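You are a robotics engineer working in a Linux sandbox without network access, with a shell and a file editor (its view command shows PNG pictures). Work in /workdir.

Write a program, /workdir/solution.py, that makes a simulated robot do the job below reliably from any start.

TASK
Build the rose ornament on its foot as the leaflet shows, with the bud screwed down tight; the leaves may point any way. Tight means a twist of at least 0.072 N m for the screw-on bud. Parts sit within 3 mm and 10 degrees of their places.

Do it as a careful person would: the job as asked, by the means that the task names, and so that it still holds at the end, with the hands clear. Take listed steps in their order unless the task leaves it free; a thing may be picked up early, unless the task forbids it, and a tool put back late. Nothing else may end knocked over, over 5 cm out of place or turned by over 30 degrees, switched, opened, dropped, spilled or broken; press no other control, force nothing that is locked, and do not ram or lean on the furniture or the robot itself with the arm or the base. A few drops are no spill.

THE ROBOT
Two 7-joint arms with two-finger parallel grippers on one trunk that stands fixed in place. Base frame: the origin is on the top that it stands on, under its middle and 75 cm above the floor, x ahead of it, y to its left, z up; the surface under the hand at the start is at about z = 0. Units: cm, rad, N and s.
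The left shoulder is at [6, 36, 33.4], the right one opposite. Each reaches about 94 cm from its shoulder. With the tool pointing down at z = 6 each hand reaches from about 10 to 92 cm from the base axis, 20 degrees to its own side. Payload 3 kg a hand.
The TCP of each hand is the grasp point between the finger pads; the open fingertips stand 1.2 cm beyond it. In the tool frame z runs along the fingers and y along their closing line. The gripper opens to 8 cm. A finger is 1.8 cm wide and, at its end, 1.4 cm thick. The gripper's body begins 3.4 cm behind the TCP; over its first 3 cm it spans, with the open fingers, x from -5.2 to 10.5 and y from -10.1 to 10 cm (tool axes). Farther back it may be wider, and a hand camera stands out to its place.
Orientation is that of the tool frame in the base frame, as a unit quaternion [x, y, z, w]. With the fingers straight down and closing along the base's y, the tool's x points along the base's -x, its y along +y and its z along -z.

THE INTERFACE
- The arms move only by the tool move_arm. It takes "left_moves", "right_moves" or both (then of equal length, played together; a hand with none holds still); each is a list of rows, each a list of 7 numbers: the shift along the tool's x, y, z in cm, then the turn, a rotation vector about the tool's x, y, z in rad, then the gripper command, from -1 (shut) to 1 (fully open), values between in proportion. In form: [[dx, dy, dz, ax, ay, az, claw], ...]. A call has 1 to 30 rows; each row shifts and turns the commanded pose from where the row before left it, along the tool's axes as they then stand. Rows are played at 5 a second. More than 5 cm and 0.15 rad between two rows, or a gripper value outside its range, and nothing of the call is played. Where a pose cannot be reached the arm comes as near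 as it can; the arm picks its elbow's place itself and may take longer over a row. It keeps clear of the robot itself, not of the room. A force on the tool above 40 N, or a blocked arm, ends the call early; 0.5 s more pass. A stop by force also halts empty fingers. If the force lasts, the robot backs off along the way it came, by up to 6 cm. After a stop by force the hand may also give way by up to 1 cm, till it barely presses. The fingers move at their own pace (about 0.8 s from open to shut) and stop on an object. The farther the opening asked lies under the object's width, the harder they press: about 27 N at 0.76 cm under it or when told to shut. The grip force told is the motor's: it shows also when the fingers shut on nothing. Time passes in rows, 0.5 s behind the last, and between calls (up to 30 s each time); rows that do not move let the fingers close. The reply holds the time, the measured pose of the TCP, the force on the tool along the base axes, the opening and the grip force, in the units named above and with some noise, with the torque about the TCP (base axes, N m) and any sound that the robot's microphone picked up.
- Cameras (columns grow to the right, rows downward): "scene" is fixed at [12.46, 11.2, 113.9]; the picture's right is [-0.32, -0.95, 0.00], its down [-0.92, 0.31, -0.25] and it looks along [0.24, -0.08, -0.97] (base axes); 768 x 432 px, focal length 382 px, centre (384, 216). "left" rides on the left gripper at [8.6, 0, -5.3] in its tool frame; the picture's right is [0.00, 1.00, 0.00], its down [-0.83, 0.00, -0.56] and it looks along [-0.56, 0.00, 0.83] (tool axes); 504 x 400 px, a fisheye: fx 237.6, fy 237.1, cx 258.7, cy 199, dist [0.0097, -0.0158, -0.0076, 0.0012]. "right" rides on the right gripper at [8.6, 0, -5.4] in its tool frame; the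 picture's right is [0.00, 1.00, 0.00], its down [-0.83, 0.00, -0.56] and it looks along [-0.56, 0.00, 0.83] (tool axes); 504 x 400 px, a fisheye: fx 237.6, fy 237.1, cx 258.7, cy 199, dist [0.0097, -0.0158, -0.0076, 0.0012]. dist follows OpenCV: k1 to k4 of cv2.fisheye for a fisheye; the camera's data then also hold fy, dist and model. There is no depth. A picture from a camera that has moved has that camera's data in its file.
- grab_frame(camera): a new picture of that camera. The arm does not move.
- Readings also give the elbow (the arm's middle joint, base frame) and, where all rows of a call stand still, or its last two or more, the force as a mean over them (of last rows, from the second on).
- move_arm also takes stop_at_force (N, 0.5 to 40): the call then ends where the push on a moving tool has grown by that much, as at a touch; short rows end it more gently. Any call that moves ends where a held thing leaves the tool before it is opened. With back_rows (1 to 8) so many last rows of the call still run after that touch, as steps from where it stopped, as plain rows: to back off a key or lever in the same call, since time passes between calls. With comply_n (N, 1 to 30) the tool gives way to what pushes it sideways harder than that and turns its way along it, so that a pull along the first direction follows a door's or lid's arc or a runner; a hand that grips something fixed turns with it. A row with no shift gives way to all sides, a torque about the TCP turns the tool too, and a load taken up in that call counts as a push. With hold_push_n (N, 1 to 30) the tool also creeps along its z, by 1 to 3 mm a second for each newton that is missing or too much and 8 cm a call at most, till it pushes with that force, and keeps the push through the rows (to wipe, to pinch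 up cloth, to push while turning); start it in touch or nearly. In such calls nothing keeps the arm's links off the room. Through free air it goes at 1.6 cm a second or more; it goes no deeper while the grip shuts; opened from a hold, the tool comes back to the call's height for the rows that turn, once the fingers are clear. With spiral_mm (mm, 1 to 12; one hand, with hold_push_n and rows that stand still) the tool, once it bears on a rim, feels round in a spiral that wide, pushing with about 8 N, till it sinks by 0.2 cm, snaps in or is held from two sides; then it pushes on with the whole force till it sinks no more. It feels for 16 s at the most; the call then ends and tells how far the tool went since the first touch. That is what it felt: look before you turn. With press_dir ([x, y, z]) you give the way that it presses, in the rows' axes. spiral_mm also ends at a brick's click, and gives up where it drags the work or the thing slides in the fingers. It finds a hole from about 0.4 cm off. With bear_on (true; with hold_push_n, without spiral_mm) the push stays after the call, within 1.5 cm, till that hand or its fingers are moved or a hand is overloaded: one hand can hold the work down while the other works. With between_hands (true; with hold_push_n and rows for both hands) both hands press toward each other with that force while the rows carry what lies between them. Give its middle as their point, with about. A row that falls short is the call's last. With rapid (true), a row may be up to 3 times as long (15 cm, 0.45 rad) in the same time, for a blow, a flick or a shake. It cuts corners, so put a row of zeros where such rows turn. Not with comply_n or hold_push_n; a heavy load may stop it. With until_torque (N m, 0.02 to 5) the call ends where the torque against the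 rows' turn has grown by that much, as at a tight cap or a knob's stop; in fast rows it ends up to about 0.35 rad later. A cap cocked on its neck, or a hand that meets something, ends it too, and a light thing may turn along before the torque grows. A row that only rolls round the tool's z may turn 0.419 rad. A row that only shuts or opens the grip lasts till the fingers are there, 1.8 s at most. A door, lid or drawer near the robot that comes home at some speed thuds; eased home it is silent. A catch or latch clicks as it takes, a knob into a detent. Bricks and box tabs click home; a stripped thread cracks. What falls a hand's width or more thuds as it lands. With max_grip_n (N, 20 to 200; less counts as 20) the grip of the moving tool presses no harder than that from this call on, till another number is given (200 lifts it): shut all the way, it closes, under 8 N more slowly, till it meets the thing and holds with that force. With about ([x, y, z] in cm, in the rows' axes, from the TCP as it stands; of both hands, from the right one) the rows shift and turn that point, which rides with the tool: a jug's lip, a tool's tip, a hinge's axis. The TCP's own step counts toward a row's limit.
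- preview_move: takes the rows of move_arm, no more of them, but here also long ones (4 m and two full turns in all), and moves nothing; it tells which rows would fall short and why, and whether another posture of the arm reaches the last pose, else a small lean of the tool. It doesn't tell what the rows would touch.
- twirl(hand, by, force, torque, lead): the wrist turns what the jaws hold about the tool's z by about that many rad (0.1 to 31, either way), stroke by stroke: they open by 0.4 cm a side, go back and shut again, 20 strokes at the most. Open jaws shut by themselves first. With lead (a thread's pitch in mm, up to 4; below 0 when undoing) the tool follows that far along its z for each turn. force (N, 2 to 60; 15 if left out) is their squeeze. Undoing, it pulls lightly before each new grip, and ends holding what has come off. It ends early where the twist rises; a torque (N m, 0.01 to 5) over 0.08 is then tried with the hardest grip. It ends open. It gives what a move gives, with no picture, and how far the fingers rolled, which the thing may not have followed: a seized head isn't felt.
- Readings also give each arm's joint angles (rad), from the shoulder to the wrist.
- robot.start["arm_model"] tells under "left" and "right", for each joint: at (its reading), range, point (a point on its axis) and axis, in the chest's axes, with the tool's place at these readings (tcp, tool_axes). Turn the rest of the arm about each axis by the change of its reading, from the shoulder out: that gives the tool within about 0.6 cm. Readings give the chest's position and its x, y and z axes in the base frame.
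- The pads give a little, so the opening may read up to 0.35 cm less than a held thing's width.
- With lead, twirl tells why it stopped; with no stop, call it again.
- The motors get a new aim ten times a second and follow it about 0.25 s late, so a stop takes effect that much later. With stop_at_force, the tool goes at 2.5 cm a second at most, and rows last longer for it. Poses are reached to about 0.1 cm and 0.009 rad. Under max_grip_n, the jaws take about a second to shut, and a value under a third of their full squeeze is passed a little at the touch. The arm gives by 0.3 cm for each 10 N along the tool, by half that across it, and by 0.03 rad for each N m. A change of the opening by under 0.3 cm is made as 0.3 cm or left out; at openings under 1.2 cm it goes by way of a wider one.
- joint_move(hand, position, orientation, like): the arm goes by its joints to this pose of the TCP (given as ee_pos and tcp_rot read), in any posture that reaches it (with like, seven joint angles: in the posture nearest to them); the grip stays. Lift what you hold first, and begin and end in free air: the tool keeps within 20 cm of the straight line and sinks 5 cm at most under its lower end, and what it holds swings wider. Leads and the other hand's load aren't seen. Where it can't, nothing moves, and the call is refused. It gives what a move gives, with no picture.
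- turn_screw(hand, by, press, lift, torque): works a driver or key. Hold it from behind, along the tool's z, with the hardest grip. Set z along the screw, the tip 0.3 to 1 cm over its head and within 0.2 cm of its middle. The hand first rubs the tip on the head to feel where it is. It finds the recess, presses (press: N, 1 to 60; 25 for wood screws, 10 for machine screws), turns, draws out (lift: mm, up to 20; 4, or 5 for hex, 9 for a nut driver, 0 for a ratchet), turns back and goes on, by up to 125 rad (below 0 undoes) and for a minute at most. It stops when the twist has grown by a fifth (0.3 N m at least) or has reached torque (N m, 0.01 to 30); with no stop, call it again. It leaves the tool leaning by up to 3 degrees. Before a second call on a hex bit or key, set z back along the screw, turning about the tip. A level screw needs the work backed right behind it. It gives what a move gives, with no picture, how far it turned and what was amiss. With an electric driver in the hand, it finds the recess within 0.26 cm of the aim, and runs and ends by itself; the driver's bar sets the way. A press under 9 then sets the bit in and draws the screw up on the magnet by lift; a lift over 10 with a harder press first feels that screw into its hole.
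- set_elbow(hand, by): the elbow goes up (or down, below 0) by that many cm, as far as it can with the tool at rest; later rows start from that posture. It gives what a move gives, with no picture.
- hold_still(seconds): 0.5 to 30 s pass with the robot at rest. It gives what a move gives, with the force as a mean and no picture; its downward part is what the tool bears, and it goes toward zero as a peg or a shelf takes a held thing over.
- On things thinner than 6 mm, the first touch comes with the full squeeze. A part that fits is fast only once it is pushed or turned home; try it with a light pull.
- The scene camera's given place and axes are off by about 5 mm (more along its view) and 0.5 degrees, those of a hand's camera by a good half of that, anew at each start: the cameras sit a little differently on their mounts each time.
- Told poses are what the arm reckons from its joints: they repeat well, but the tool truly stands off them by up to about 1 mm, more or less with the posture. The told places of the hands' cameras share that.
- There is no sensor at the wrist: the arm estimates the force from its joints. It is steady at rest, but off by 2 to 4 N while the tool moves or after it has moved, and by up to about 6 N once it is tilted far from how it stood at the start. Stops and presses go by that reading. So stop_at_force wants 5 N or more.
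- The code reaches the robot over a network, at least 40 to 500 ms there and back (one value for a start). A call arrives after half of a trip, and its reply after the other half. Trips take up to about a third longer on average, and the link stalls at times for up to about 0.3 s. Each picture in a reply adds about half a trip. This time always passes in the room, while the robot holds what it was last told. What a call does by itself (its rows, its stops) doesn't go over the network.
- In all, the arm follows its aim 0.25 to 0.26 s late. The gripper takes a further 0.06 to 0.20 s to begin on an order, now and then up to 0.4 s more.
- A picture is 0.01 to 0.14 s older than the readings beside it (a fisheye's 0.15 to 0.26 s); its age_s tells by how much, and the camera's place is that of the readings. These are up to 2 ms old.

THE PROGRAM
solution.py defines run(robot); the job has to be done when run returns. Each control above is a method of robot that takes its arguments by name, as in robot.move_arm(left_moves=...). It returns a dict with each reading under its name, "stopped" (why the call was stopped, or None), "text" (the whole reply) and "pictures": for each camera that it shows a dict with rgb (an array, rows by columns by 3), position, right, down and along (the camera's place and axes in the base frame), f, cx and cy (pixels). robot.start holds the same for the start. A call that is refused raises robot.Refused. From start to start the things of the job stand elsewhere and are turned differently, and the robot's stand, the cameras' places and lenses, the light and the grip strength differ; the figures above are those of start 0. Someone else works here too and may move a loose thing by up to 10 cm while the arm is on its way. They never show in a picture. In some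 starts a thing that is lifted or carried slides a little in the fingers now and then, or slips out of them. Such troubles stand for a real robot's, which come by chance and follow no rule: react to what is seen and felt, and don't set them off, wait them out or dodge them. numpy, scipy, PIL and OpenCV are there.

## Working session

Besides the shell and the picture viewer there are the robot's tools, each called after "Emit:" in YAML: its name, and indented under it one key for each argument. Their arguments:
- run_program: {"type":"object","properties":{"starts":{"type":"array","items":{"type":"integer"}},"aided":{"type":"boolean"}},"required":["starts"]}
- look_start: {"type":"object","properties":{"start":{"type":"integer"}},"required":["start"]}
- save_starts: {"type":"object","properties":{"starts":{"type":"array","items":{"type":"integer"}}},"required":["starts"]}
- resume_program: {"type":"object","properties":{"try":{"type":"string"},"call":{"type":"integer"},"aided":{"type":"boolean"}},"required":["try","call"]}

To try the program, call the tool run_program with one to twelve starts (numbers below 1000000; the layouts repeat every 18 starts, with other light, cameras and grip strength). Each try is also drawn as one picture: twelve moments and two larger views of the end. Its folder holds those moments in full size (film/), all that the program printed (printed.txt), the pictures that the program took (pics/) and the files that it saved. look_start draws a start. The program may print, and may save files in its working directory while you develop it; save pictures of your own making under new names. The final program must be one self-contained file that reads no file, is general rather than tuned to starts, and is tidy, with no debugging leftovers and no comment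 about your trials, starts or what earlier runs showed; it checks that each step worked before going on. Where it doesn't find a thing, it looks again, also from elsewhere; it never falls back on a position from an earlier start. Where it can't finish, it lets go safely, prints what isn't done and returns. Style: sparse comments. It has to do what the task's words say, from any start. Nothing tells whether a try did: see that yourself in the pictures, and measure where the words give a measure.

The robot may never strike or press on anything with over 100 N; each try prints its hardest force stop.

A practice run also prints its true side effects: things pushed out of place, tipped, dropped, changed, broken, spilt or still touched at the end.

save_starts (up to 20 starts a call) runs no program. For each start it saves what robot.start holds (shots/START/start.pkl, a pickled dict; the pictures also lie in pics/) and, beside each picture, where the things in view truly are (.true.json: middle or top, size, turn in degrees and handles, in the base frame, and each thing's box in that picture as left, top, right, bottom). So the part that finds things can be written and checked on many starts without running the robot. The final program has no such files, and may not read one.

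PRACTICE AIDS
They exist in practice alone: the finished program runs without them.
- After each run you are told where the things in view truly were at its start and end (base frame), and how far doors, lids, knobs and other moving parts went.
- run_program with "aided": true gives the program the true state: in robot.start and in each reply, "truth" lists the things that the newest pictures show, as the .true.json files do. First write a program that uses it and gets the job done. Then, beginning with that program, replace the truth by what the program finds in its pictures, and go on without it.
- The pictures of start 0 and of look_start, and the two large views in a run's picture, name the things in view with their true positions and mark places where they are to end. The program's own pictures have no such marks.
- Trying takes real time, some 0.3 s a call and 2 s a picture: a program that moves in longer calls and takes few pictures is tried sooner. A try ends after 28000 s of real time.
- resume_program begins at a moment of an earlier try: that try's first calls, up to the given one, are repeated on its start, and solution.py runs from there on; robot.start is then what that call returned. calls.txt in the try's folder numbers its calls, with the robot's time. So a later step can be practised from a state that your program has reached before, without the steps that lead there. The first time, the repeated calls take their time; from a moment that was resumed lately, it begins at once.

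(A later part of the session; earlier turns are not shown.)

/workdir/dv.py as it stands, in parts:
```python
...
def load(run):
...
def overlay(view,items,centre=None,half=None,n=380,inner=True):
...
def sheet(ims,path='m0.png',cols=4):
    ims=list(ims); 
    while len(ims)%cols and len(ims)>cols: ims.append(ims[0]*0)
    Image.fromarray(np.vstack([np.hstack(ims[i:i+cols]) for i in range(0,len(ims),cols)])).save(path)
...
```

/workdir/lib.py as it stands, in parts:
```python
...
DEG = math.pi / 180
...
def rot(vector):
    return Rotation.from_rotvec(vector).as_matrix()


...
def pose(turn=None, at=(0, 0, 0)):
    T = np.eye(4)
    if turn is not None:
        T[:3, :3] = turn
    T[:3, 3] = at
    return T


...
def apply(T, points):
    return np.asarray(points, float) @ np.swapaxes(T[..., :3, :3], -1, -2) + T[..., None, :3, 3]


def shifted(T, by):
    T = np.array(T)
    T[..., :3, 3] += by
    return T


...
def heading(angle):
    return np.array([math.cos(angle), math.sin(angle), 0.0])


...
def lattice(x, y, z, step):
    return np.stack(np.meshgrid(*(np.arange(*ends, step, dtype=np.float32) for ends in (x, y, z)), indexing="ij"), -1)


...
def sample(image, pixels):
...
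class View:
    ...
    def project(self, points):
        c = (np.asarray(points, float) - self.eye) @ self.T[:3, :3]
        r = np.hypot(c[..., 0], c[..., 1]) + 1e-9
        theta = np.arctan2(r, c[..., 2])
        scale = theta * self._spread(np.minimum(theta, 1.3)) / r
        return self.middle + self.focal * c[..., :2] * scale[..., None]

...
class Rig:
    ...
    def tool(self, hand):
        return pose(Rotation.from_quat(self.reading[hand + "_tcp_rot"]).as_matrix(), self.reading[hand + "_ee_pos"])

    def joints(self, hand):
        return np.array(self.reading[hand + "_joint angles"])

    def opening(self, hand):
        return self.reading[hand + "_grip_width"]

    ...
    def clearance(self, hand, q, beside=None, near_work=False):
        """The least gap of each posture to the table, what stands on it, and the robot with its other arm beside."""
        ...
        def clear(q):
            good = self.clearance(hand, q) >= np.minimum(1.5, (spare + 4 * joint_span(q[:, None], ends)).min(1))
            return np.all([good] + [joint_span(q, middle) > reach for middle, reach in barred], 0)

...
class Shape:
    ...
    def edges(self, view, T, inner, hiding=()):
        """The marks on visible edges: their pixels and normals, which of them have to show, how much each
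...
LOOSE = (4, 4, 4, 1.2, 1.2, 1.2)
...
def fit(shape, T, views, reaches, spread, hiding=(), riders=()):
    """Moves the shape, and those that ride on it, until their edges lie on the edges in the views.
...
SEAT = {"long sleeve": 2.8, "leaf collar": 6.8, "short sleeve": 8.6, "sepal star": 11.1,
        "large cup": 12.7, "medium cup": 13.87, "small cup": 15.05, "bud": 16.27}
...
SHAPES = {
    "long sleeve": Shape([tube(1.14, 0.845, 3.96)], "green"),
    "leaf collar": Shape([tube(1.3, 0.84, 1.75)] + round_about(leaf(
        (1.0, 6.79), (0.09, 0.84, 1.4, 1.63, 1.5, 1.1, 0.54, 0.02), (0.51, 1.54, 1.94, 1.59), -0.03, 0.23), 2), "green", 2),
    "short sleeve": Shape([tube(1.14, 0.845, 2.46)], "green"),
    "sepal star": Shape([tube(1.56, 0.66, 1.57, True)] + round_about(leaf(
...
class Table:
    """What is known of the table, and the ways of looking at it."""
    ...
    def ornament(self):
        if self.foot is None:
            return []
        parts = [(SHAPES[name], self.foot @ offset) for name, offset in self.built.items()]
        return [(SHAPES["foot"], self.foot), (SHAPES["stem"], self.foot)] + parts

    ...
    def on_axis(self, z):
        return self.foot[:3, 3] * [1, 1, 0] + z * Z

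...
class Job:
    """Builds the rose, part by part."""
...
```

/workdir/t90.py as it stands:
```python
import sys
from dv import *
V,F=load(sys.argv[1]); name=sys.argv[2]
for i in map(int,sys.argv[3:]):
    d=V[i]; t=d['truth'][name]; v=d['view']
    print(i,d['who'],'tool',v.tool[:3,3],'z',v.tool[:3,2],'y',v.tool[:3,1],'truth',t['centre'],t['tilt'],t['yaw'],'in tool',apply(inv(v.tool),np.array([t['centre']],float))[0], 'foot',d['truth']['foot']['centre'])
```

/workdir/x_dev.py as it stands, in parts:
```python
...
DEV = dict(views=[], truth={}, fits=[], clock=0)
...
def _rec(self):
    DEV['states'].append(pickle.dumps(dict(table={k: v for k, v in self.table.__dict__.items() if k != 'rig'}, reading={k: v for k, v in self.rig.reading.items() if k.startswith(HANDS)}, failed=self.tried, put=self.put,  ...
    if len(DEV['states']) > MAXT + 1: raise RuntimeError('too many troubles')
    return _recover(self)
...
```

```bash
cd /workdir; for r in 049_start165 045_start147 040_start111; do echo == $r; n=$(grep -n "collar is not in its place" runs/$r/log.txt | head -1 | cut -d: -f1); m=$(head -$n runs/$r/log.txt | grep -n "^take" | tail -1 | cut -d: -f1); sed -n "${m},$((m+12))p" runs/$r/log.txt | cut -c1-200;  echo ...; sed -n "$((n+1)),$((n+60))p" runs/$r/log.txt | grep -i "collar\|Trouble" | head -8| cut -c1-170; done
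```

```text
== 049_start165
take leaf collar: left kind (1, -1, 0) sweep 0.0/0.00 lift [0.   0.   9.69] q [ 0.94  0.4  -0.    1.99 -0.07  0.94 -1.75]
   fit#12 confirm<grip leaf collar v[19] 0.82 moved 0.10/0.0 err [0.05 0.03 0.1 ] tilt 79/79
  call 94 move_arm play<jaws<grip<take [40.29 -8.82  1.95] F[1.4, -0.3, 1.5] M[0.15, 0.16, 0.01] w0.57  []
   fit#13 fit_ornament<foot_shift foot v[21] 0.87 moved 0.06/0.0 err [-0.03  0.06 -0.  ] tilt 0/0 dyaw 0
thread ['left', 'leaf collar']  t=185 call 103 cpu 42
  call 105 move_arm play<line<feel<thread [24.79  3.25 19.06] F[-0.4, -0.3, 0.9] M[0.17, 0.1, -0.25] w0.56 stopped in row 4 (left hand): the force on the tool changed by as much as was asked; the comm
  call 106 move_arm play<line<feel<thread [24.83  3.27 19.04] F[1.6, -0.7, 0.7] M[0.34, 0.18, -0.11] w0.57 stopped in row 2 (left hand): the force on the tool changed by as much as was asked; the comm
  call 113 move_arm play<line<feel<thread [25.15  3.37 19.13] F[1.5, -0.7, 0.1] M[0.18, 0.02, 0.0] w0.56 stopped in row 4 (left hand): the force on the tool changed by as much as was asked; the comman
  call 114 move_arm play<line<feel<thread [25.17  3.36 19.09] F[0.5, 0.5, 2.1] M[0.07, 0.11, -0.03] w0.56 stopped in row 3 (left hand): the force on the tool changed by as much as was asked; the comma
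  call 121 move_arm play<line<feel<thread [25.26  2.94 19.13] F[2.2, 0.4, 0.5] M[0.25, 0.06, 0.04] w0.56 stopped in row 4 (left hand): the force on the tool changed by as much as was asked; the comman
  call 122 move_arm play<line<feel<thread [25.27  2.95 19.11] F[1.8, 0.5, 2.2] M[0.27, 0.18, -0.06] w0.56 stopped in row 3 (left hand): the force on the tool changed by as much as was asked; the comma
  call 129 move_arm play<line<feel<thread [26.33  3.35 17.82] F[1.4, -1.8, 0.7] M[0.26, 0.23, -0.06] w0.56 stopped in row 10 (left hand): the force on the tool changed by as much as was asked; the com
  call 130 move_arm play<line<feel<thread [26.18  3.27 17.53] F[-1.0, -1.7, 0.5] M[0.14, 0.18, -0.11] w0.56 stopped in row 4 (left hand): the force on the tool changed by as much as was asked; the com
...
add ['leaf collar']  t=0 call 193 cpu 73
   fit#130 on_stem<add leaf collar v[43] 0.91 moved 0.04/7.5 err [0.02 0.03 0.02] tilt 0/0
   fit#131 on_stem<add leaf collar v[43] 0.91 moved 0.04/27.2 err [0.02 0.03 0.02] tilt 0/0
   fit#132 on_stem<add leaf collar v[43] 0.90 moved 0.04/12.2 err [0.02 0.03 0.02] tilt 0/0
   fit#133 on_stem<add leaf collar v[43] 0.11 moved 0.04/0.6 err [0.01 0.02 0.03] tilt 0/0
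   fit#134 on_stem<add leaf collar v[43] 0.11 moved 0.02/12.6 err [ 0.01  0.02 -0.03] tilt 0/0
   fit#135 on_stem<add leaf collar v[43] 0.17 moved 0.01/6.4 err [ 0.01  0.02 -0.01] tilt 0/0
== 045_start147
take leaf collar: left kind (1, -1, 0) sweep 0.0/0.00 lift [0.  0.  9.7] q [ 0.94  0.4  -0.    1.98 -0.07  0.95 -1.75]
   fit#12 confirm<grip leaf collar v[19] 0.77 moved 0.03/0.1 err [ 0.02 -0.02  0.1 ] tilt 79/79
  call 94 move_arm play<jaws<grip<take [40.33 -8.95  1.99] F[0.2, -0.5, 0.9] M[-0.02, 0.1, 0.09] w0.59  []
   fit#13 fit_ornament<foot_shift foot v[21] 0.88 moved 0.15/0.0 err [-0.17  0.    0.  ] tilt 0/0 dyaw -1
thread ['left', 'leaf collar']  t=173 call 103 cpu 31
   fit#14 fit_ornament<foot_shift foot v[22] 0.23 moved 0.09/0.0 err [-8.14  1.14  0.  ] tilt 0/0 dyaw 5
   fit#15 on_stem<add leaf collar v[22] 0.01 moved 0.06/0.2 err [-8.18  1.16 -0.07] tilt 0/0
   fit#16 on_stem<add leaf collar v[22] 0.03 moved 0.09/5.4 err [-8.18  1.16 -0.1 ] tilt 0/0
   fit#17 on_stem<add leaf collar v[22] 0.01 moved 0.01/4.8 err [-8.18  1.16 -0.03] tilt 0/0
   fit#18 on_stem<add leaf collar v[22] 0.02 moved 0.07/0.6 err [-8.18  1.16 -0.09] tilt 0/0
   fit#19 on_stem<add leaf collar v[22] 0.02 moved 0.02/1.3 err [-8.18  1.16 -0.03] tilt 0/0
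   fit#20 on_stem<add leaf collar v[22] 0.00 moved 0.03/2.8 err [-8.18  1.16 -0.05] tilt 0/0
   fit#21 fit_ornament<foot_shift foot v[23] 0.22 moved 0.22/0.0 err [-8.29  0.87  0.  ] tilt 0/0 dyaw 5
...
add ['leaf collar']  t=0 call 164 cpu 53
   fit#130 on_stem<add leaf collar v[36] 0.14 moved 0.02/1.9 err [ 0.07  0.11 -0.03] tilt 0/0
   fit#131 on_stem<add leaf collar v[36] 0.14 moved 0.02/0.3 err [ 0.07  0.11 -0.03] tilt 0/0
   fit#132 on_stem<add leaf collar v[36] 0.16 moved 0.03/8.5 err [ 0.07  0.11 -0.04] tilt 0/0
   fit#133 on_stem<add leaf collar v[36] 0.13 moved 0.03/9.2 err [ 0.07  0.11 -0.04] tilt 0/0
   fit#134 on_stem<add leaf collar v[36] 0.22 moved 0.02/0.8 err [ 0.07  0.11 -0.03] tilt 0/0
   fit#135 on_stem<add leaf collar v[36] 0.89 moved 0.02/16.6 err [ 0.08  0.1  -0.03] tilt 0/0
Trouble: the sepal star has been moved
== 040_start111
take leaf collar: left kind (1, -1, 0) sweep 0.0/0.00 lift [0.   0.   9.71] q [ 0.94  0.4  -0.    1.98 -0.07  0.96 -1.75]
   fit#17 confirm<grip leaf collar v[33] 0.72 moved 0.20/0.2 err [0.08 0.06 0.09] tilt 78/79
  call 160 move_arm play<jaws<grip<take [40.37 -8.71  1.99] F[-0.7, 1.2, 0.9] M[-0.35, -0.31, 0.03] w0.55  []
   fit#18 fit_ornament<foot_shift foot v[35] 0.87 moved 0.28/0.0 err [0.05 0.1  0.  ] tilt 0/0 dyaw -0
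thread ['left', 'leaf collar']  t=292 call 169 cpu 52
   fit#19 fit_ornament<foot_shift foot v[36] 0.25 moved 0.09/0.0 err [-8.01  0.86  0.  ] tilt 0/0 dyaw 14
   fit#20 on_stem<add leaf collar v[36] 0.01 moved 0.00/0.3 err [-8.09  0.81 -0.02] tilt 0/0
   fit#21 on_stem<add leaf collar v[36] 0.02 moved 0.12/3.2 err [-8.09  0.81 -0.13] tilt 0/0
   fit#22 on_stem<add leaf collar v[36] 0.02 moved 0.08/4.7 err [-8.09  0.81  0.06] tilt 0/0
   fit#23 on_stem<add leaf collar v[36] 0.01 moved 0.03/1.2 err [-8.09  0.81 -0.05] tilt 0/0
   fit#24 on_stem<add leaf collar v[36] 0.02 moved 0.03/0.8 err [-8.09  0.81 -0.05] tilt 0/0
   fit#25 on_stem<add leaf collar v[36] 0.01 moved 0.00/0.4 err [-8.09  0.81 -0.01] tilt 0/0
   fit#26 fit_ornament<foot_shift foot v[37] 0.34 moved 0.22/0.0 err [-8.31  0.84  0.  ] tilt 0/0 dyaw 14
...
add ['leaf collar']  t=0 call 222 cpu 69
   fit#136 on_stem<add leaf collar v[48] 0.13 moved 0.04/1.3 err [ 0.01 -0.15  0.03] tilt 0/0
   fit#137 on_stem<add leaf collar v[48] 0.12 moved 0.06/0.6 err [ 0.02 -0.15  0.05] tilt 0/0
   fit#138 on_stem<add leaf collar v[48] 0.13 moved 0.04/0.3 err [ 0.01 -0.15  0.03] tilt 0/0
   fit#139 on_stem<add leaf collar v[48] 0.14 moved 0.04/10.2 err [ 0.02 -0.15  0.03] tilt 0/0
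   fit#140 on_stem<add leaf collar v[48] 0.18 moved 0.06/2.4 err [ 0.01 -0.15  0.05] tilt 0/0
   fit#141 on_stem<add leaf collar v[48] 0.82 moved 0.07/7.6 err [ 0.01 -0.15  0.05] tilt 0/0
Trouble: the short sleeve has been moved
```

```bash
cd /workdir; sed -n 100,118p runs/045_start147/calls.txt; python3 t90.py 045_start147 'leaf collar' 19 20 21 22; cat > t92.py <<'E'
import sys
from dv import *
V,F=load(sys.argv[1])
sheet([cv2.resize(V[int(i)]['view'].rgb,(504,400)) for i in sys.argv[2:]],cols=3)
E
python3 t92.py 045_start147 20 21 22
```

```text
100 170.1 s joint_move
101 171.2 s hold_still
102 171.3 s grab_frame
103 172.9 s move_arm
104 174.1 s move_arm
105 180.5 s move_arm
106 181.7 s move_arm
107 183.6 s move_arm
108 186.3 s joint_move
109 188.2 s joint_move
110 189.2 s hold_still
111 189.3 s grab_frame
112 192.6 s joint_move
113 193.7 s hold_still
114 193.7 s grab_frame
115 197.5 s joint_move
116 200.4 s joint_move
117 201.3 s joint_move
118 202.4 s hold_still
19 grip<take<add tool [40.52 -9.61  5.3 ] z [-0.06  0.18 -0.98] y [ 0.39 -0.9  -0.19] truth [36.4, -11.0, 1.4] 79 20.0 in tool [-4.41  0.36  3.81] foot [21.9, 1.0, 8.7]
20 take<add<step tool [40.26 -8.93 13.2 ] z [-0.06  0.18 -0.98] y [ 0.4  -0.9  -0.19] truth [36.2, -11.0, 12.6] 78 19.0 in tool [-4.56  0.37  0.48] foot [21.9, 1.0, 8.7]
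21 sight<put_on<add tool [28.06 -0.18 23.15] z [-0.57  0.82 -0.02] y [ 0.07  0.02 -1.  ] truth [24.1, -2.4, 22.4] 0 34.0 in tool [-4.56  0.42  0.43] foot [21.9, 1.0, 8.7]
22 glance<on_stem<add tool [25.76 -5.86 20.64] z [-0.11  0.21 -0.97] y [-0.87 -0.5  -0.01] truth [30.0, -0.2, 7.8] 0 102.0 in tool [ 0.35 -6.43 13.17] foot [30.0, -0.1, 8.7]
```

View /workdir/m0.png

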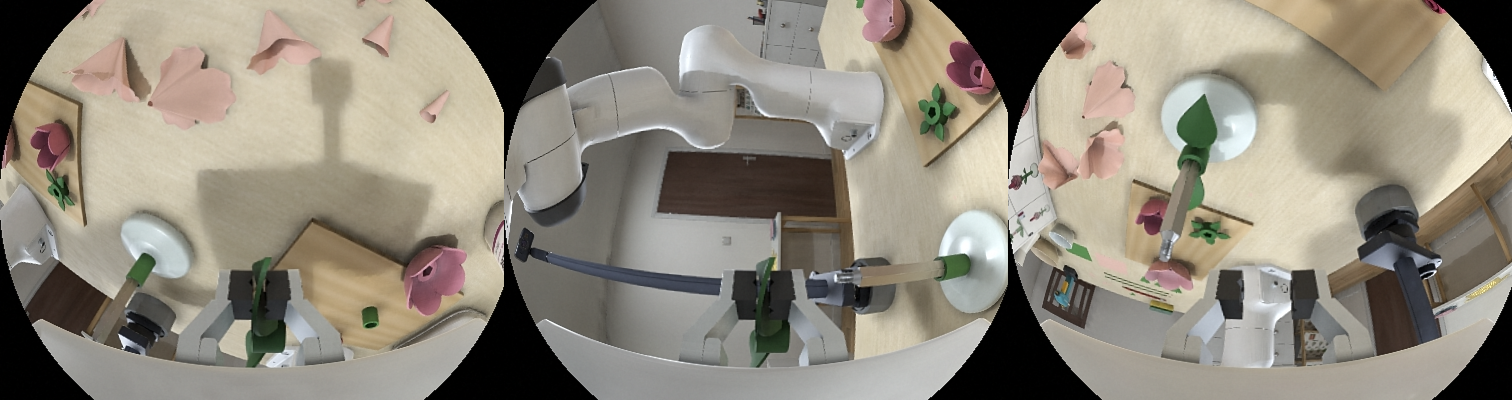

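```bash
cd /workdir; cat > x_watch.py <<'E'

_thread = Job.thread
def thread(self, hand, name, *a):
    if name == 'leaf collar':
        rig = self.rig
        def watched(f):
            def g(*a, **k):
                r = f(*a, **k)
                rig.robot.grab_frame(camera='scene')
                print('WATCH', f.__name__, DEV['calls'], rig.tool(hand)[:3, 3], rig.tool(hand)[:3, 2], rig.joints(hand), rig.opening(hand), DEV['truth']['foot']['centre'], DEV['truth']['leaf collar']['centre'], DEV['truth']['leaf collar']['yaw'], 'clear', rig.clearance(hand, rig.joints(hand)[None]))
                return r
            return g
        rig.play = watched(rig.play); rig.swing = watched(rig.swing)
    return _thread(self, hand, name, *a)
Job.thread = thread
_add = Job.add
def add(self, name):
    if name == 'short sleeve': raise RuntimeError('enough')
    try: _add(self, name)
    except Trouble: _rec(self); raise RuntimeError('enough')
Job.add = add
E
cat lib.py x_dev.py x_watch.py > solution.py
```

```text
(no output)
```

Emit:
run_program:
  starts: [147]
  aided: true

```text
start 147: the program ran to its end; ended at 292 s after 174 calls; force stops 0; side effects: none; picture: runs/050_start147/film.png
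truly, at the start (base frame, cm): ornament foot middle [21.9, 1.0, 8.7], turned -95.0 degrees; long stem sleeve middle [35.6, 28.8, 2.9], turned 136.0 degrees; leaf collar middle [36.4, -11.0, 1.4], turned 20.0 degrees; short stem sleeve middle [27.4, -29.4, 2.2], turned -84.0 degrees; sepal star middle [22.5, 18.9, 1.7], turned -80.0 degrees; large petal cup middle [25.5, 39.5, 3.2], turned 7.0 degrees; medium petal cup middle [38.6, -29.2, 2.6], turned 86.0 degrees; small petal cup middle [31.9, 17.8, 2.9], turned 67.0 degrees; screw-on bud middle [19.0, -27.6, 2.5], turned -14.0 degrees; glue nozzle middle [48.0, -34.5, 16.9], turned to 120.0 degrees (shut 0.0, open 120.0); glue bottle collar middle [48.0, -34.5, 15.0], turned -128.0 degrees; bird house ornament middle [50.9, -60.7, 13.8], turned -144.0 degrees; oval sign middle [50.0, -59.5, 9.1], turned -144.0 degrees; orange middle [67.4, -59.1, 16.4], turned -90.0 degrees; leaflet middle [66.8, 18.0, 13.3], turned -90.0 degrees; orange middle [64.6, -52.6, 10.6], turned -41.0 degrees
truly, at the end (base frame, cm): ornament foot middle [38.4, -0.3, 8.8], turned -99.0 degrees; long stem sleeve middle [38.4, -0.2, 4.8], turned 148.0 degrees; leaf collar middle [38.4, -0.3, 7.8], turned 120.0 degrees; short stem sleeve middle [27.4, -29.4, 2.2], turned -84.0 degrees; sepal star middle [22.5, 18.9, 1.7], turned -80.0 degrees; large petal cup middle [25.5, 39.5, 3.2], turned 7.0 degrees; medium petal cup middle [38.6, -29.2, 2.6], turned 86.0 degrees; small petal cup middle [31.9, 17.8, 2.9], turned 67.0 degrees; screw-on bud middle [19.0, -27.6, 2.5], turned -14.0 degrees; wide three-petal cone middle [43.2, 9.6, 1.8], its own corners [[39.7, 13.0, 1.6], [40.5, 5.7, 0.9], [42.3, 5.7, 3.0], [45.8, 10.2, 0.3]],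 49% lying open; narrow three-petal cone middle [45.0, 1.9, 2.1], its own corners [[42.4, 4.9, 0.1], [44.3, -1.9, 0.2], [48.0, -1.0, 0.1], [48.2, 4.6, 0.2]], 68% lying open; wide two-petal cone middle [49.6, -3.6, 1.1], its own corners [[46.6, -2.8, 2.3], [48.6, -6.3, 0.1], [49.7, -7.0, 1.5], [51.4, -2.1, 0.4]], 47% lying open; parts board middle [26.2, -28.5, 0.5], turned -90.0 degrees; parts board middle [26.9, 29.7, 0.5], turned -90.0 degrees; one-petal cone middle [54.0, -10.1, 0.6], its own corners [[52.4, -8.9, 1.3], [52.3, -11.1, 1.1], [55.7, -10.3, 0.2], [55.7, -9.9, 0.2]], 84% lying open; flattened three-petal cone middle [50.9, 18.6, 1.2], its own corners [[50.1, 20.7, 0.1], [47.4, 15.8, 0.0], [56.0, 14.2, 0.5], [50.5, 20.8, 0.3]], 62% lying open
truly, parts that move: glue nozzle turns from 0 (shut) to 120 (open) degrees: 120 at the start, 120 to 120 on the way, 120 at the end; thirty second key slides from 0 (shut) to 2 (open) mm: -0 at the start, -0 to -0 on the way, -0 at the end; sixty second key slides from 0 (shut) to 2 (open) mm: -0 at the start, -0 to -0 on the way, -0 at the end
```

```bash
cd /workdir; grep WATCH runs/050*/log.txt | cut -c1-230 | head -20
```

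```text
WATCH play 151 [34.99  2.75 19.53] [-0.57  0.82 -0.03] [ 0.88  0.89  0.02  1.38 -0.1   2.42 -1.55] 0.59 [31.1, 0.6, 8.7] [31.1, 0.6, 18.8] 35.0 clear [-0.46]
WATCH play 153 [35.02  2.81 12.56] [-0.57  0.82 -0.03] [ 0.87  1.02  0.04  1.33 -0.11  2.34 -1.54] 0.59 [31.1, 0.6, 8.7] [31.1, 0.7, 11.9] 34.0 clear [-0.84]
WATCH play 155 [34.96  2.92 12.57] [-0.57  0.82 -0.03] [ 0.87  1.02  0.04  1.33 -0.11  2.33 -1.54] 2.18 [31.1, 0.6, 8.7] [31.1, 0.7, 10.7] 33.0 clear [-0.89]
WATCH play 157 [37.21 -0.62 27.35] [-0.57  0.82 -0.03] [ 0.89  0.93  0.04  1.09 -0.13  2.67 -1.58] 2.18 [38.4, -0.3, 8.8] [38.4, -0.3, 7.8] 120.0 clear [4.73]
WATCH swing 159 [36.98 -2.6  21.22] [-0.45  0.63 -0.63] [ 0.85  0.56  0.07  1.61 -0.06  1.86 -2.26] 2.18 [38.4, -0.3, 8.8] [38.4, -0.3, 7.8] 120.0 clear [6.26]
WATCH swing 161 [37.11 -4.52 20.58] [-0.18  0.16 -0.97] [ 0.84  0.18  0.07  2.15  0.04  1.05 -2.96] 2.18 [38.4, -0.3, 8.8] [38.4, -0.3, 7.8] 120.0 clear [6.69]
WATCH swing 165 [34.99  7.43 20.58] [-0.12 -0.21 -0.97] [ 0.71 -0.22  0.02  2.7   0.4   0.65 -1.69] 2.18 [38.4, -0.3, 8.8] [38.4, -0.3, 7.8] 120.0 clear [6.63]
WATCH swing 169 [29.31  3.87 20.34] [ 0.02 -0.03 -1.  ] [ 0.92 -0.25  0.02  2.73  0.    0.62 -0.1 ] 2.18 [38.4, -0.3, 8.8] [38.4, -0.3, 7.8] 120.0 clear [2.97]
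WATCH swing 171 [23.19  0.57 20.6 ] [ 0.24 -0.   -0.97] [ 1.1  -0.28  0.07  2.77 -0.37  0.58  1.47] 2.18 [38.4, -0.3, 8.8] [38.4, -0.3, 7.8] 120.0 clear [4.83]
```

```bash
cd /workdir; cat > t93.py <<'E'
import glob,pickle,sys,numpy as np
for d in sorted(sum((glob.glob('runs/%s*'%p) for p in sys.argv[1:]),[])):
    try: V,F=pickle.load(open(d+'/dev.pkl','rb'))
    except Exception as e: continue
    out=[]
    for i,(a,b) in enumerate(zip(V,V[1:])):
        for n,t in b['truth'].items():
            s=a['truth'].get(n)
            if s is None: continue
            m=np.linalg.norm(np.subtract(t['centre'],s['centre'])); dy=(t['yaw']-s['yaw']+180)%360-180
            if n=='foot':
                if (m>0.35 or abs(dy)>4) and 'tighten' not in b['who']: out.append('foot %.1f/%.0f v%d %s>%s'%(m,dy,i+1,a['who'].split('<step')[0][:24],b['who'].split('<step')[0][:24]))
            elif m>0.5 and t['centre'][2]<4.5 and s['centre'][2]<4.5: out.append('%s %.1f v%d %s>%s'%(n,m,i+1,a['who'][:18],b['who'][:18]))
    if out: print(d[5:],int(d.split('start')[1])%18,' | '.join(out))
E
python3 t93.py 040 041 043 045 048 049 | cut -c1-420
```

```text
040_start109 1 short sleeve 8.9 v43 glance<inspect<add>glance<inspect<add | foot 0.1/-6 v98 screw>glance<on_stem<screw
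040_start111 3 long sleeve 5.6 v14 grip<take<add>survey<run<run | foot 8.1/-14 v36 put_on<add>glance<on_stem<add | short sleeve 6.9 v51 glance<inspect<add>grip<take<add
040_start94 4 foot 0.1/-10 v84 screw>glance<on_stem<screw
041_start126 0 foot 0.5/-24 v83 screw>glance<on_stem<screw
041_start132 6 bud 1.4 v20 grip<take<add>take<add<step
041_start134 8 leaf collar 3.1 v30 glance<inspect<add>grip<take<add | bud 1.5 v30 glance<inspect<add>grip<take<add | small cup 3.1 v74 grip<take<add>survey<run<run
041_start135 9 bud 1.6 v20 grip<take<add>take<add<step | small cup 7.6 v49 glance<inspect<add>grip<take<add
041_start138 12 bud 1.4 v20 grip<take<add>take<add<step
041_start142 16 foot 0.0/12 v84 screw>glance<on_stem<screw
041_start143 17 bud 1.4 v20 grip<take<add>take<add<step
041_start154 10 sepal star 6.4 v29 glance<on_stem<add>glance<inspect<add
043_start134 8 bud 1.5 v20 grip<take<add>take<add<step
045_start145 1 short sleeve 8.6 v43 glance<inspect<add>glance<inspect<add
045_start147 3 foot 8.2/-6 v22 sight<put_on<add>glance<on_stem<add | sepal star 5.4 v45 glance<inspect<add>grip<take<add
045_start148 4 foot 3.1/1 v8 survey<run<run>glance<measure_foot<surv | bud 1.4 v31 grip<take<add>take<add<step
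048_start150 6 bud 1.4 v20 grip<take<add>take<add<step
048_start152 8 bud 1.5 v20 grip<take<add>take<add<step
048_start153 9 bud 1.6 v20 grip<take<add>take<add<step | medium cup 4.4 v44 glance<inspect<add>grip<take<add
048_start156 12 bud 1.4 v20 grip<take<add>take<add<step
048_start157 13 small cup 5.0 v69 grip<take<add>survey<run<run
048_start158 14 medium cup 5.9 v43 glance<inspect<add>grip<take<add
048_start159 15 short sleeve 7.7 v38 glance<inspect<add>grip<take<shift
048_start160 16 bud 10.7 v14 grip<take<shift>survey<run<run | bud 15.2 v104 grip<take<add>survey<run<run
048_start161 17 bud 1.4 v20 grip<take<add>take<add<step | small cup 6.7 v48 glance<inspect<add>glance<inspect<add
049_start163 1 short sleeve 8.7 v44 glance<inspect<add>glance<inspect<add | sepal star 1.6 v53 grip<take<add>survey<run<run
049_start164 2 leaf collar 4.8 v50 glance<inspect<add>grip<take<add | leaf collar 4.0 v83 glance<inspect<add>glance<on_stem<add
049_start165 3 foot 0.4/1 v28 thread<put_on<add>thread<put_on<add | foot 7.0/-5 v29 thread<put_on<add>glance<on_stem<add
049_start166 4 leaf collar 9.8 v24 glance<inspect<add>grip<take<add
049_start167 5 foot 5.7/-1 v8 survey<run<run>glance<measure_foot<surv
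049_start168 6 long sleeve 6.4 v13 glance<inspect<add>grip<take<add | bud 1.5 v34 grip<take<add>take<add<step | small cup 4.9 v69 sight<sight<put_on>sight<put_on<add
049_start170 8 bud 1.5 v31 grip<take<add>take<add<step
049_start171 9 bud 1.6 v20 grip<take<add>take<add<step
```

```bash
cd /workdir; cat > t94.py <<'E'
from dv import *
CASES=[('049_start163',92,'bud'),('049_start169',93,'bud'),('049_start168',99,'medium cup'),('049_start170',64,'small cup'),('049_start173',48,'medium cup')]
ims=[]
for r,k,n in CASES:
    V,F=load(r); c=np.array(V[k]['truth']['foot']['centre'],float); c[2]=17
    ims+=[overlay(V[i]['view'],[],c,8.5,n=260) for i in range(k,k+5)]
sheet(ims,cols=5)
E
python3 t94.py; cat rb.py
```

```text
from dv import *
from t_plan import Fake
def rebuild(run, layout, k):
    """State of the job after survey number k of that run (parts built as the fits tell)."""
    V,F=load(run)
    job=Job(Fake(layout)); t=job.table
    idx=[i for i,d in enumerate(V) if d['who'].startswith('survey')]
    groups=np.split(idx,np.flatnonzero(np.diff(idx)>1)+1)
    g=groups[k]; g=g[-8:]
    last=g[-1]
    foot=None
    for who,name,T,ids,sc in F:
        if ids and max(ids)<=last+3 and min(ids)>=0:
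            if name=='foot' and 'measure' in who: foot=T
    t.foot=pose(rot(yaw_of(foot)*Z),foot[:3,3]*[1,1,0])
    best={}
    for who,name,T,ids,sc in F:
        if ids and max(ids)<=last and who.startswith('on_stem') and sc>best.get(name,0.6):
            best[name]=sc; t.built[name]=at_height(inv(t.foot)@T,SEAT[name])
    s=Survey([V[i]['view'] for i in g])
    t.loose=s.find([n for n in SEAT if n not in t.built],t.ornament(),[])
    c=s.clutter(t.points()[::3]); bases=np.array([a.shoulder[:2] for a in job.rig.arms.values()])
    t.clutter=c[np.linalg.norm(c[:,None,:2]-bases,axis=-1).min(1)>11]; t.uneven=s.uneven()
    for h in HANDS: job.rig.reading[h+'_joint angles']=list(job.rig.rest(h,0))
    t.refresh()
    return job,V,F,len(groups)
def topmap(job,path='m0.png',extra=()):
    t=job.table; im=np.full((90*6,160*6,3),255,np.uint8)
    def px(p): return (int((80-p[1])*6),int((84-p[0])*6))
    for p in t.uneven: cv2.circle(im,px(p),2,(220,220,160),-1)
    for p in t.clutter[np.argsort(t.clutter[:,2])]: cv2.circle(im,px(p),3,(int(200-p[2]*6),)*3,-1)
    for p in t.points(): cv2.circle(im,px(p),1,(255,0,0),-1)
    for p in extra: cv2.circle(im,px(p),6,(0,0,255),2)
    Image.fromarray(im).save(path)

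def state(run,k):
    d=sorted(glob.glob('runs/*%s'%run))[-1]
    s=pickle.loads(pickle.load(open(d+'/states.pkl','rb'))[k])
    job=Job(Fake(int(d.split('start')[1])%18)); job.table.__dict__.update(s['table']); job.rig.reading.update(s['reading'])
    job.tried,job.put,job.rig.load=s['failed'],s['put'],s['load']
    if isinstance(s['held'],dict): job.held={h:x and Hold(*x[-2:]) for h,x in s['held'].items()}
    job.table.refresh(); return job
def terms(rig,hand,q):
    arm,twin=rig.arms[hand],rig.arms[other(hand)]
    b=arm.balls(np.atleast_2d(q)); r,l=arm.radius,arm.link
    def bt(a,ra,c,rc): return (np.linalg.norm(a[:,:,None]-c[:,None],axis=-1)-ra[:,None]-rc).min()
    tb=twin.balls(rig.joints(other(hand)))
    ob=rig.obstacles.query(b[:,l>=3])[0]-r[l>=3]; i=np.unravel_index(ob.argmin(),ob.shape)[1]
    return 'self %.1f twin %.1f twinbase %.1f mast %.1f table %.1f obst %.1f(link %d r%.1f)'%(bt(b[:,l>=6],r[l>=6],b[:,l<=2],r[l<=2]),bt(b[:,l>=2],r[l>=2],tb[:,twin.link>0],twin.radius[twin.link>0]),bt(b[:,l>=2],r[l>=2],tb[:,twin.link==0],twin.radius[twin.link==0]),bt(b[:,l>=2],r[l>=2],MAST[None],np.full(len(MAST),5.)),(b[:,l>=3,2]-r[l>=3]).min(),ob.min(),l[l>=3][i],r[l>=3][i])
def why(job,name,T):
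    rig,table=job.rig,job.table
    lowest=apply(T,SHAPES[name].points)[:,2].min(); floor=BOARD if lowest>0.5 else 0
    parts,clutter=table.points(without=name)[::2],table.clutter
    C=Counter(); tools=[]; kinds=[]
    for U,g in itertools.product(same_poses(name,T),GRASPS[name]):
        tool=U@g.tool
        if tool[2,2]>-0.5: C['flat']+=1; continue
        back=max(0,floor+0.3-hand_bottom(tool,g.opening))/-tool[2,2]
        if back>(0.75 if g.width>1 else 0.3): C['floor']+=1; continue
        tool=backed(tool,back); near=backed(tool,NEAR)
        way=np.array([tool,backed(tool,NEAR/2),near]+[shifted(P,z*Z) for P in (tool,near) for z in (3,7,12)])
        if hand_gap(way,g.opening,parts).min()<=0.2: C['parts']+=1; continue
        if hand_gap(way[:3],g.opening,clutter).min()+0.5<=0.2: C['clutter']+=1; continue
        tools.append(tool); kinds.append(g.kind)
    print(name,T[:3,3],T[:3,2],dict(C),len(tools),'left')
    if not tools: return
    tools=np.array(tools)
    for h in HANDS:
        near=backed(tools,NEAR); hover=at_height(near,15*np.ones(len(tools)))
        q,f=rig.arms[h].postures(hover)
        passed,good=rig.follow(h,q,[(hover+near)/2,near,tools,at_height(tools,hover[:,2,3])])
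        c1=rig.clearance(h,q,alone=True); c2=rig.clearance(h,passed[:,2],True,True)
        print(' ',h,'ik',f.sum(),'follow',(f&good).sum(),'hover ok',(f&good&(c1>0.5)).sum(),'low ok',(f&good&(c2>0.3)).sum())
        sc=np.where(f&good,np.minimum(c1,c2),-99)
        for i in np.argsort(-sc)[:2]:
            if sc[i]>-99: print('    ',kinds[i],'%.1f %.1f'%(c1[i],c2[i]),terms(rig,h,q[i]))
```

View /workdir/m0.png

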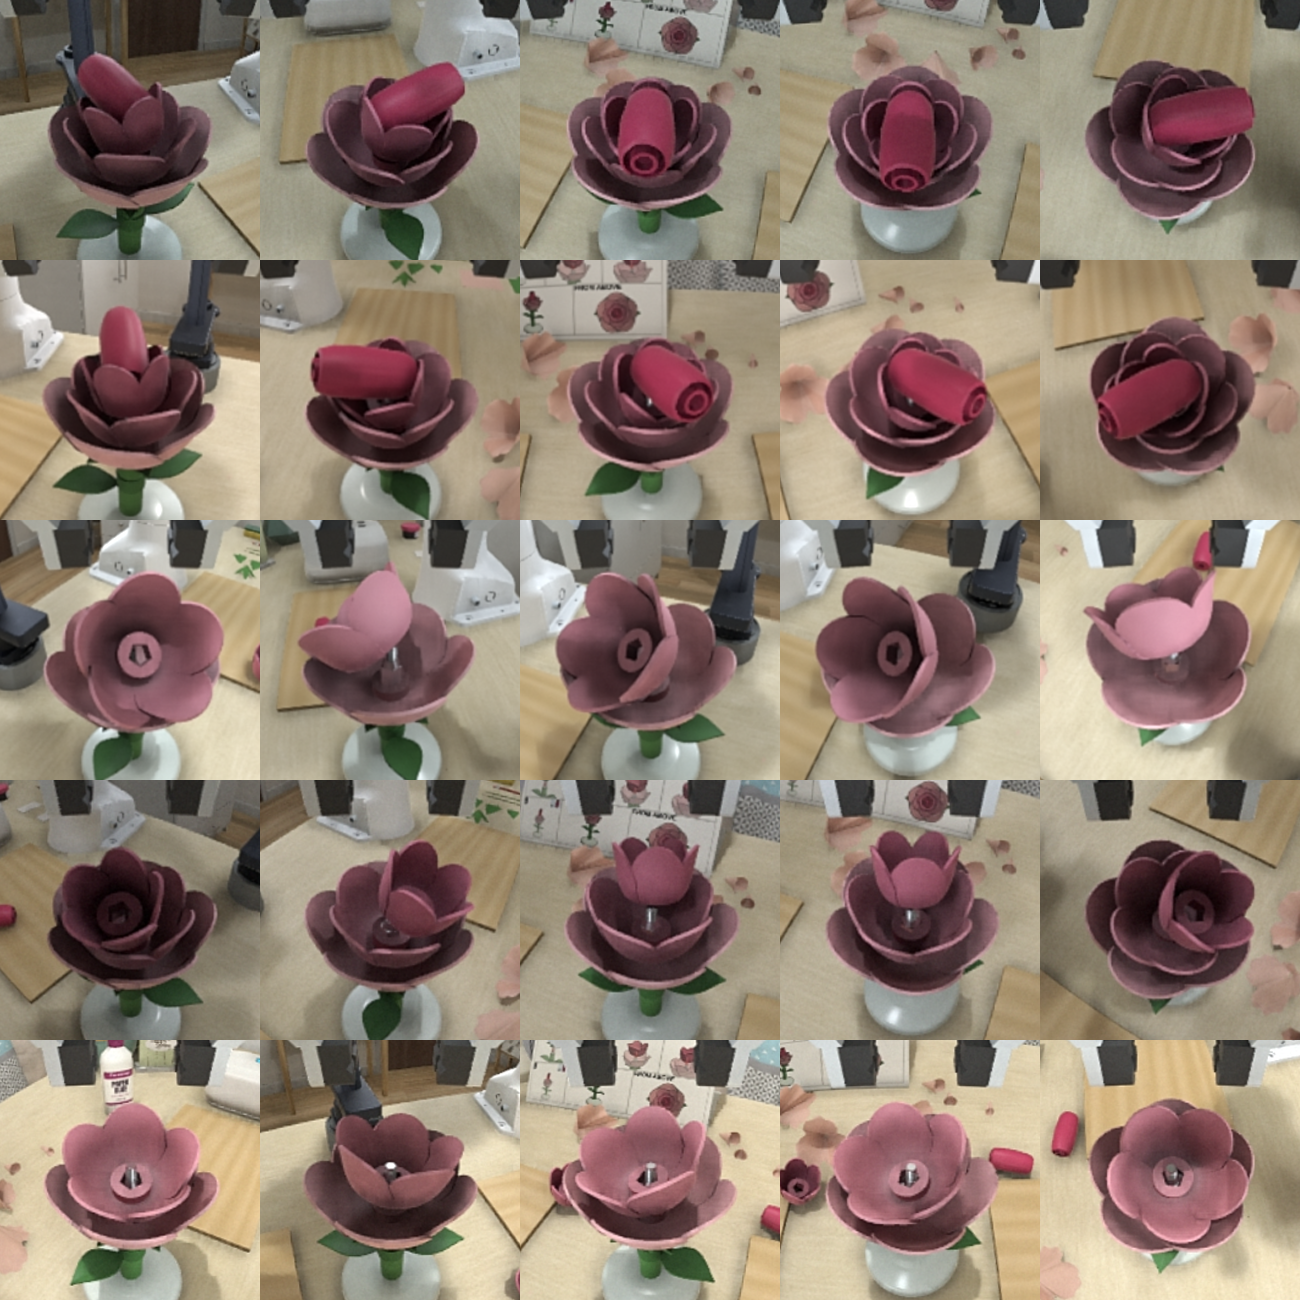

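```bash
cd /workdir; sed -n 1,58p src/c_cam.py; cat >> src/f_fit.py <<'E'


def edge_field(view, known):
    """The picture's edges, apart from those of the known bodies, as blurred vectors with twice their angle."""
    dx, dy = np.gradient(np.log(view.smooth + 20), axis=(1, 0))
    field = ((dx + 1j * dy) ** 2).sum(-1)
    field /= np.abs(field) + 0.005
    field = np.stack([field.real, field.imag], -1).astype(np.float32)
    for shape, T in known:
        for pixel in shape.edges(view, T, True, [body for body in known if body[0] is not shape])[1]:
            cv2.circle(field, tuple(map(int, pixel.round())), 2, (0, 0), -1)
    return cv2.GaussianBlur(field, (0, 0), 2.5)


def search(shape, centre, views, known):
    """Finds a part that lies any way up within a few centimetres of the centre. Returns its pose and a score."""
    step, half = 0.3, 44
    cells = centre + step * lattice(*[(-half, half)] * 3, 1)
    fields = [sample(edge_field(view, known), view.project(cells)).reshape(-1, 2) for view in views]
    shifts, strides = lattice(*[(-14, 15)] * 3, 2).reshape(-1, 3).astype(int), (2 * half) ** np.array([2, 1, 0])
    spins = np.arange(0, 2 * math.pi / shape.fold - 0.01, 18 * DEG) if shape.fold else [0]
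    found = []
    for (k, rise), spin in itertools.product(enumerate(np.linspace(1, -1, 200)), spins):
        turn = rot(math.acos(rise) * heading(2.4 * k)) @ rot(spin * Z)
        T, sums, count = pose(turn, centre - turn @ shape.middle), 0, 20
        for view, field in zip(views, fields):
            index, _, normals, _, _, weight = shape.edges(view, T, True)
            some = slice(None, None, 1 + len(index) // 50)
            marks = np.round((apply(T, shape.marks[index[some]]) - centre) / step).astype(int) + half
            doubled = weight[some] * (normals[some] @ [1, 1j]) ** 2 * some.step
            sums += field[(shifts @ strides)[:, None] + marks @ strides].reshape(len(shifts), -1) @ doubled.view(float)
            count += weight.sum()
        found.append((sums.max() / count, shifted(T, step * shifts[sums.argmax()])))
    starts = [T for _, T in sorted(found, key=first)[-12:]]
    return max((fit(shape, T, views, (8, 5, 3, 2, 2), LOOSE, known) for T in starts), key=itemgetter(1))
E
./mk.sh; cat > t95.py <<'E'
from dv import *
import lib, time
CASES=[('048_start156',34,3,'sepal star',1),('048_start161',71,3,'bud',2)]+[('049_start%d'%s,k,5,n,-1) for s,k,n in [(162,86,'bud'),(163,92,'bud'),(166,110,'bud'),(167,85,'bud'),(169,93,'bud'),(171,78,'bud'),(168,99,'medium cup'),(170,64,'small cup'),(173,48,'medium cup')]]
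ims=[]
_fit=lib.fit; LOG=[]
def f(shape,T,*a,**k):
    r=_fit(shape,T,*a,**k); LOG.append((r[1],T,r[0])); return r
lib.fit=f
for r,k,m,n,si in CASES:
    if len(sys.argv)>1 and not any(a in r for a in sys.argv[1:]): continue
    V,F=load(r); s=pickle.loads(pickle.load(open('runs/%s/states.pkl'%r,'rb'))[si]); t=Table.__new__(Table); t.__dict__.update(s['table'])
    views=[V[i]['view'] for i in range(k,k+m)]; tr=V[k+m-1]['truth'][n]; LOG.clear(); t0=time.time()
    T,sc=search(SHAPES[n],t.on_axis(max(15.5,SEAT[n]+3.5)),views,t.ornament())
    p=apply(T,SHAPES[n].points)
    print(r,n,'score %.2f'%sc,'err',(p.min(0)+p.max(0))/2-tr['centre'],'tilt %.0f/%s'%(np.degrees(np.arccos(T[2,2])),tr['tilt']),'%.0fs'%(time.time()-t0),np.array([l[0] for l in LOG[::-1]]))
    ims.append(overlay(views[1],[(SHAPES[n],T)],t.on_axis(17),8.5,n=300))
sheet(ims,cols=4)
E
export OMP_NUM_THREADS=1; python3 t95.py
```

```text
def tints(rgb):
    logs = np.log(cv2.GaussianBlur(rgb.astype(np.float32), (0, 0), 0.7) + 3)
    return np.stack([logs[..., 0] - logs[..., 1], logs[..., 2] - logs[..., 1]], -1)


def commonest(values):
    centre = np.median(values, 0)
    for reach in (0.15, 0.08, 0.05, 0.04, 0.04, 0.04):
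        apart = np.linalg.norm(values - centre, axis=1)
        centre = values[apart <= max(reach, apart.min())].mean(0)
    return centre


def ramp(values, low, high):
    return np.clip((values - low) / (high - low), 0, 1).astype(np.float32)


def sample(image, pixels):
    pixels = np.asarray(pixels, np.float32)
    flat = pixels.reshape(-1, 2)
    padded = np.zeros((-(-len(flat) // 1024) * 1024 or 1024, 2), np.float32)
    padded[:len(flat)] = flat
    out = cv2.remap(image, padded.reshape(-1, 1024, 2), None, cv2.INTER_LINEAR, borderMode=cv2.BORDER_REPLICATE)
    return out.reshape((-1,) + image.shape[2:])[:len(flat)].reshape(pixels.shape[:-1] + image.shape[2:])


# A finger as boxes: half its width, then from and to outward of the pad's face, then from and to along the tool.
FINGER = np.array([[0.9, 0.0, 1.45, -0.8, 1.2], [1.0, 0.6, 2.2, -1.8, -0.6], [1.05, 1.2, 2.65, -3.5, -1.6],
                   [1.05, 0.0, 2.65, -4.5, -3.0]])


def finger_boxes(opening):
    boxes = []
    for half, inner, outer, back, front in FINGER:
        boxes.append([[-half, opening / 2 + inner, back], [half, opening / 2 + outer, front]])
        boxes.append([[-half, -opening / 2 - outer, back], [half, -opening / 2 - inner, front]])
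    return np.array(boxes)


def told_pose(picture):
    return pose(frame(picture["along"], picture["down"]), picture["position"])


class View:
    """One picture of a hand's fisheye, whose place in the tool's axes is given."""

    def __init__(self, picture, tool, opening, camera, table_tint):
        self.rgb = np.asarray(picture["rgb"])
        self.T = pose(told_pose(picture)[:3, :3], (tool @ camera)[:3, 3])
        self.tool, self.opening, self.table_tint = tool, opening, table_tint
        self.focal = np.array([picture["f"], picture["fy"]])
        self.middle = np.array([picture["cx"], picture["cy"]])
        self.dist = np.array(picture["dist"])
        self.size = np.array(self.rgb.shape[1::-1])
        self.smooth = cv2.GaussianBlur(self.rgb.astype(np.float32), (0, 0), 0.6)
        self._masks = {}
048_start156 sepal star score 0.87 err [-0.33 -0.7   0.04] tilt 12/12 8s [0.86 0.87 0.27 0.86 0.17 0.1  0.43 0.08 0.21 0.18 0.86 0.29]
048_start161 bud score 0.85 err [-0.13  0.11 -0.06] tilt 132/48 2s [0.78 0.78 0.81 0.85 0.8  0.84 0.79 0.71 0.84 0.79 0.71 0.67]
049_start162 bud score 0.81 err [-0.06 -0.07 -0.16] tilt 124/56 4s [0.81 0.78 0.79 0.73 0.81 0.81 0.81 0.67 0.61 0.79 0.79 0.81]
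049_start163 bud score 0.73 err [-0.01 -0.01 -0.06] tilt 78/78 4s [0.68 0.7  0.73 0.7  0.57 0.71 0.69 0.71 0.62 0.68 0.58 0.7 ]
049_start166 bud score 0.77 err [ 0.    0.04 -0.01] tilt 57/57 4s [0.77 0.77 0.77 0.76 0.74 0.74 0.75 0.77 0.77 0.71 0.77 0.77]
049_start167 bud score 0.80 err [-0.04 -0.06 -0.03] tilt 48/46 4s [0.75 0.79 0.76 0.64 0.68 0.75 0.78 0.72 0.78 0.59 0.7  0.8 ]
049_start169 bud score 0.81 err [ 0.02 -0.   -0.09] tilt 72/71 4s [0.79 0.8  0.81 0.78 0.81 0.76 0.61 0.7  0.79 0.56 0.   0.69]
049_start171 bud score 0.77 err [-0.07 -0.05 -0.24] tilt 125/56 4s [0.76 0.74 0.75 0.75 0.5  0.73 0.74 0.77 0.56 0.59 0.56 0.66]
049_start168 medium cup score 0.82 err [ 0.57 -0.81  0.66] tilt 46/46 19s [0.81 0.81 0.8  0.81 0.81 0.81 0.52 0.43 0.82 0.82 0.24 0.81]
049_start170 small cup score 0.81 err [0.45 0.1  0.27] tilt 24/24 17s [0.81 0.81 0.81 0.8  0.81 0.81 0.81 0.39 0.39 0.38 0.8  0.81]
049_start173 medium cup score 0.82 err [-0.03  0.61  0.35] tilt 14/14 20s [0.82 0.82 0.82 0.82 0.82 0.82 0.82 0.82 0.82 0.82 0.82 0.82]
```

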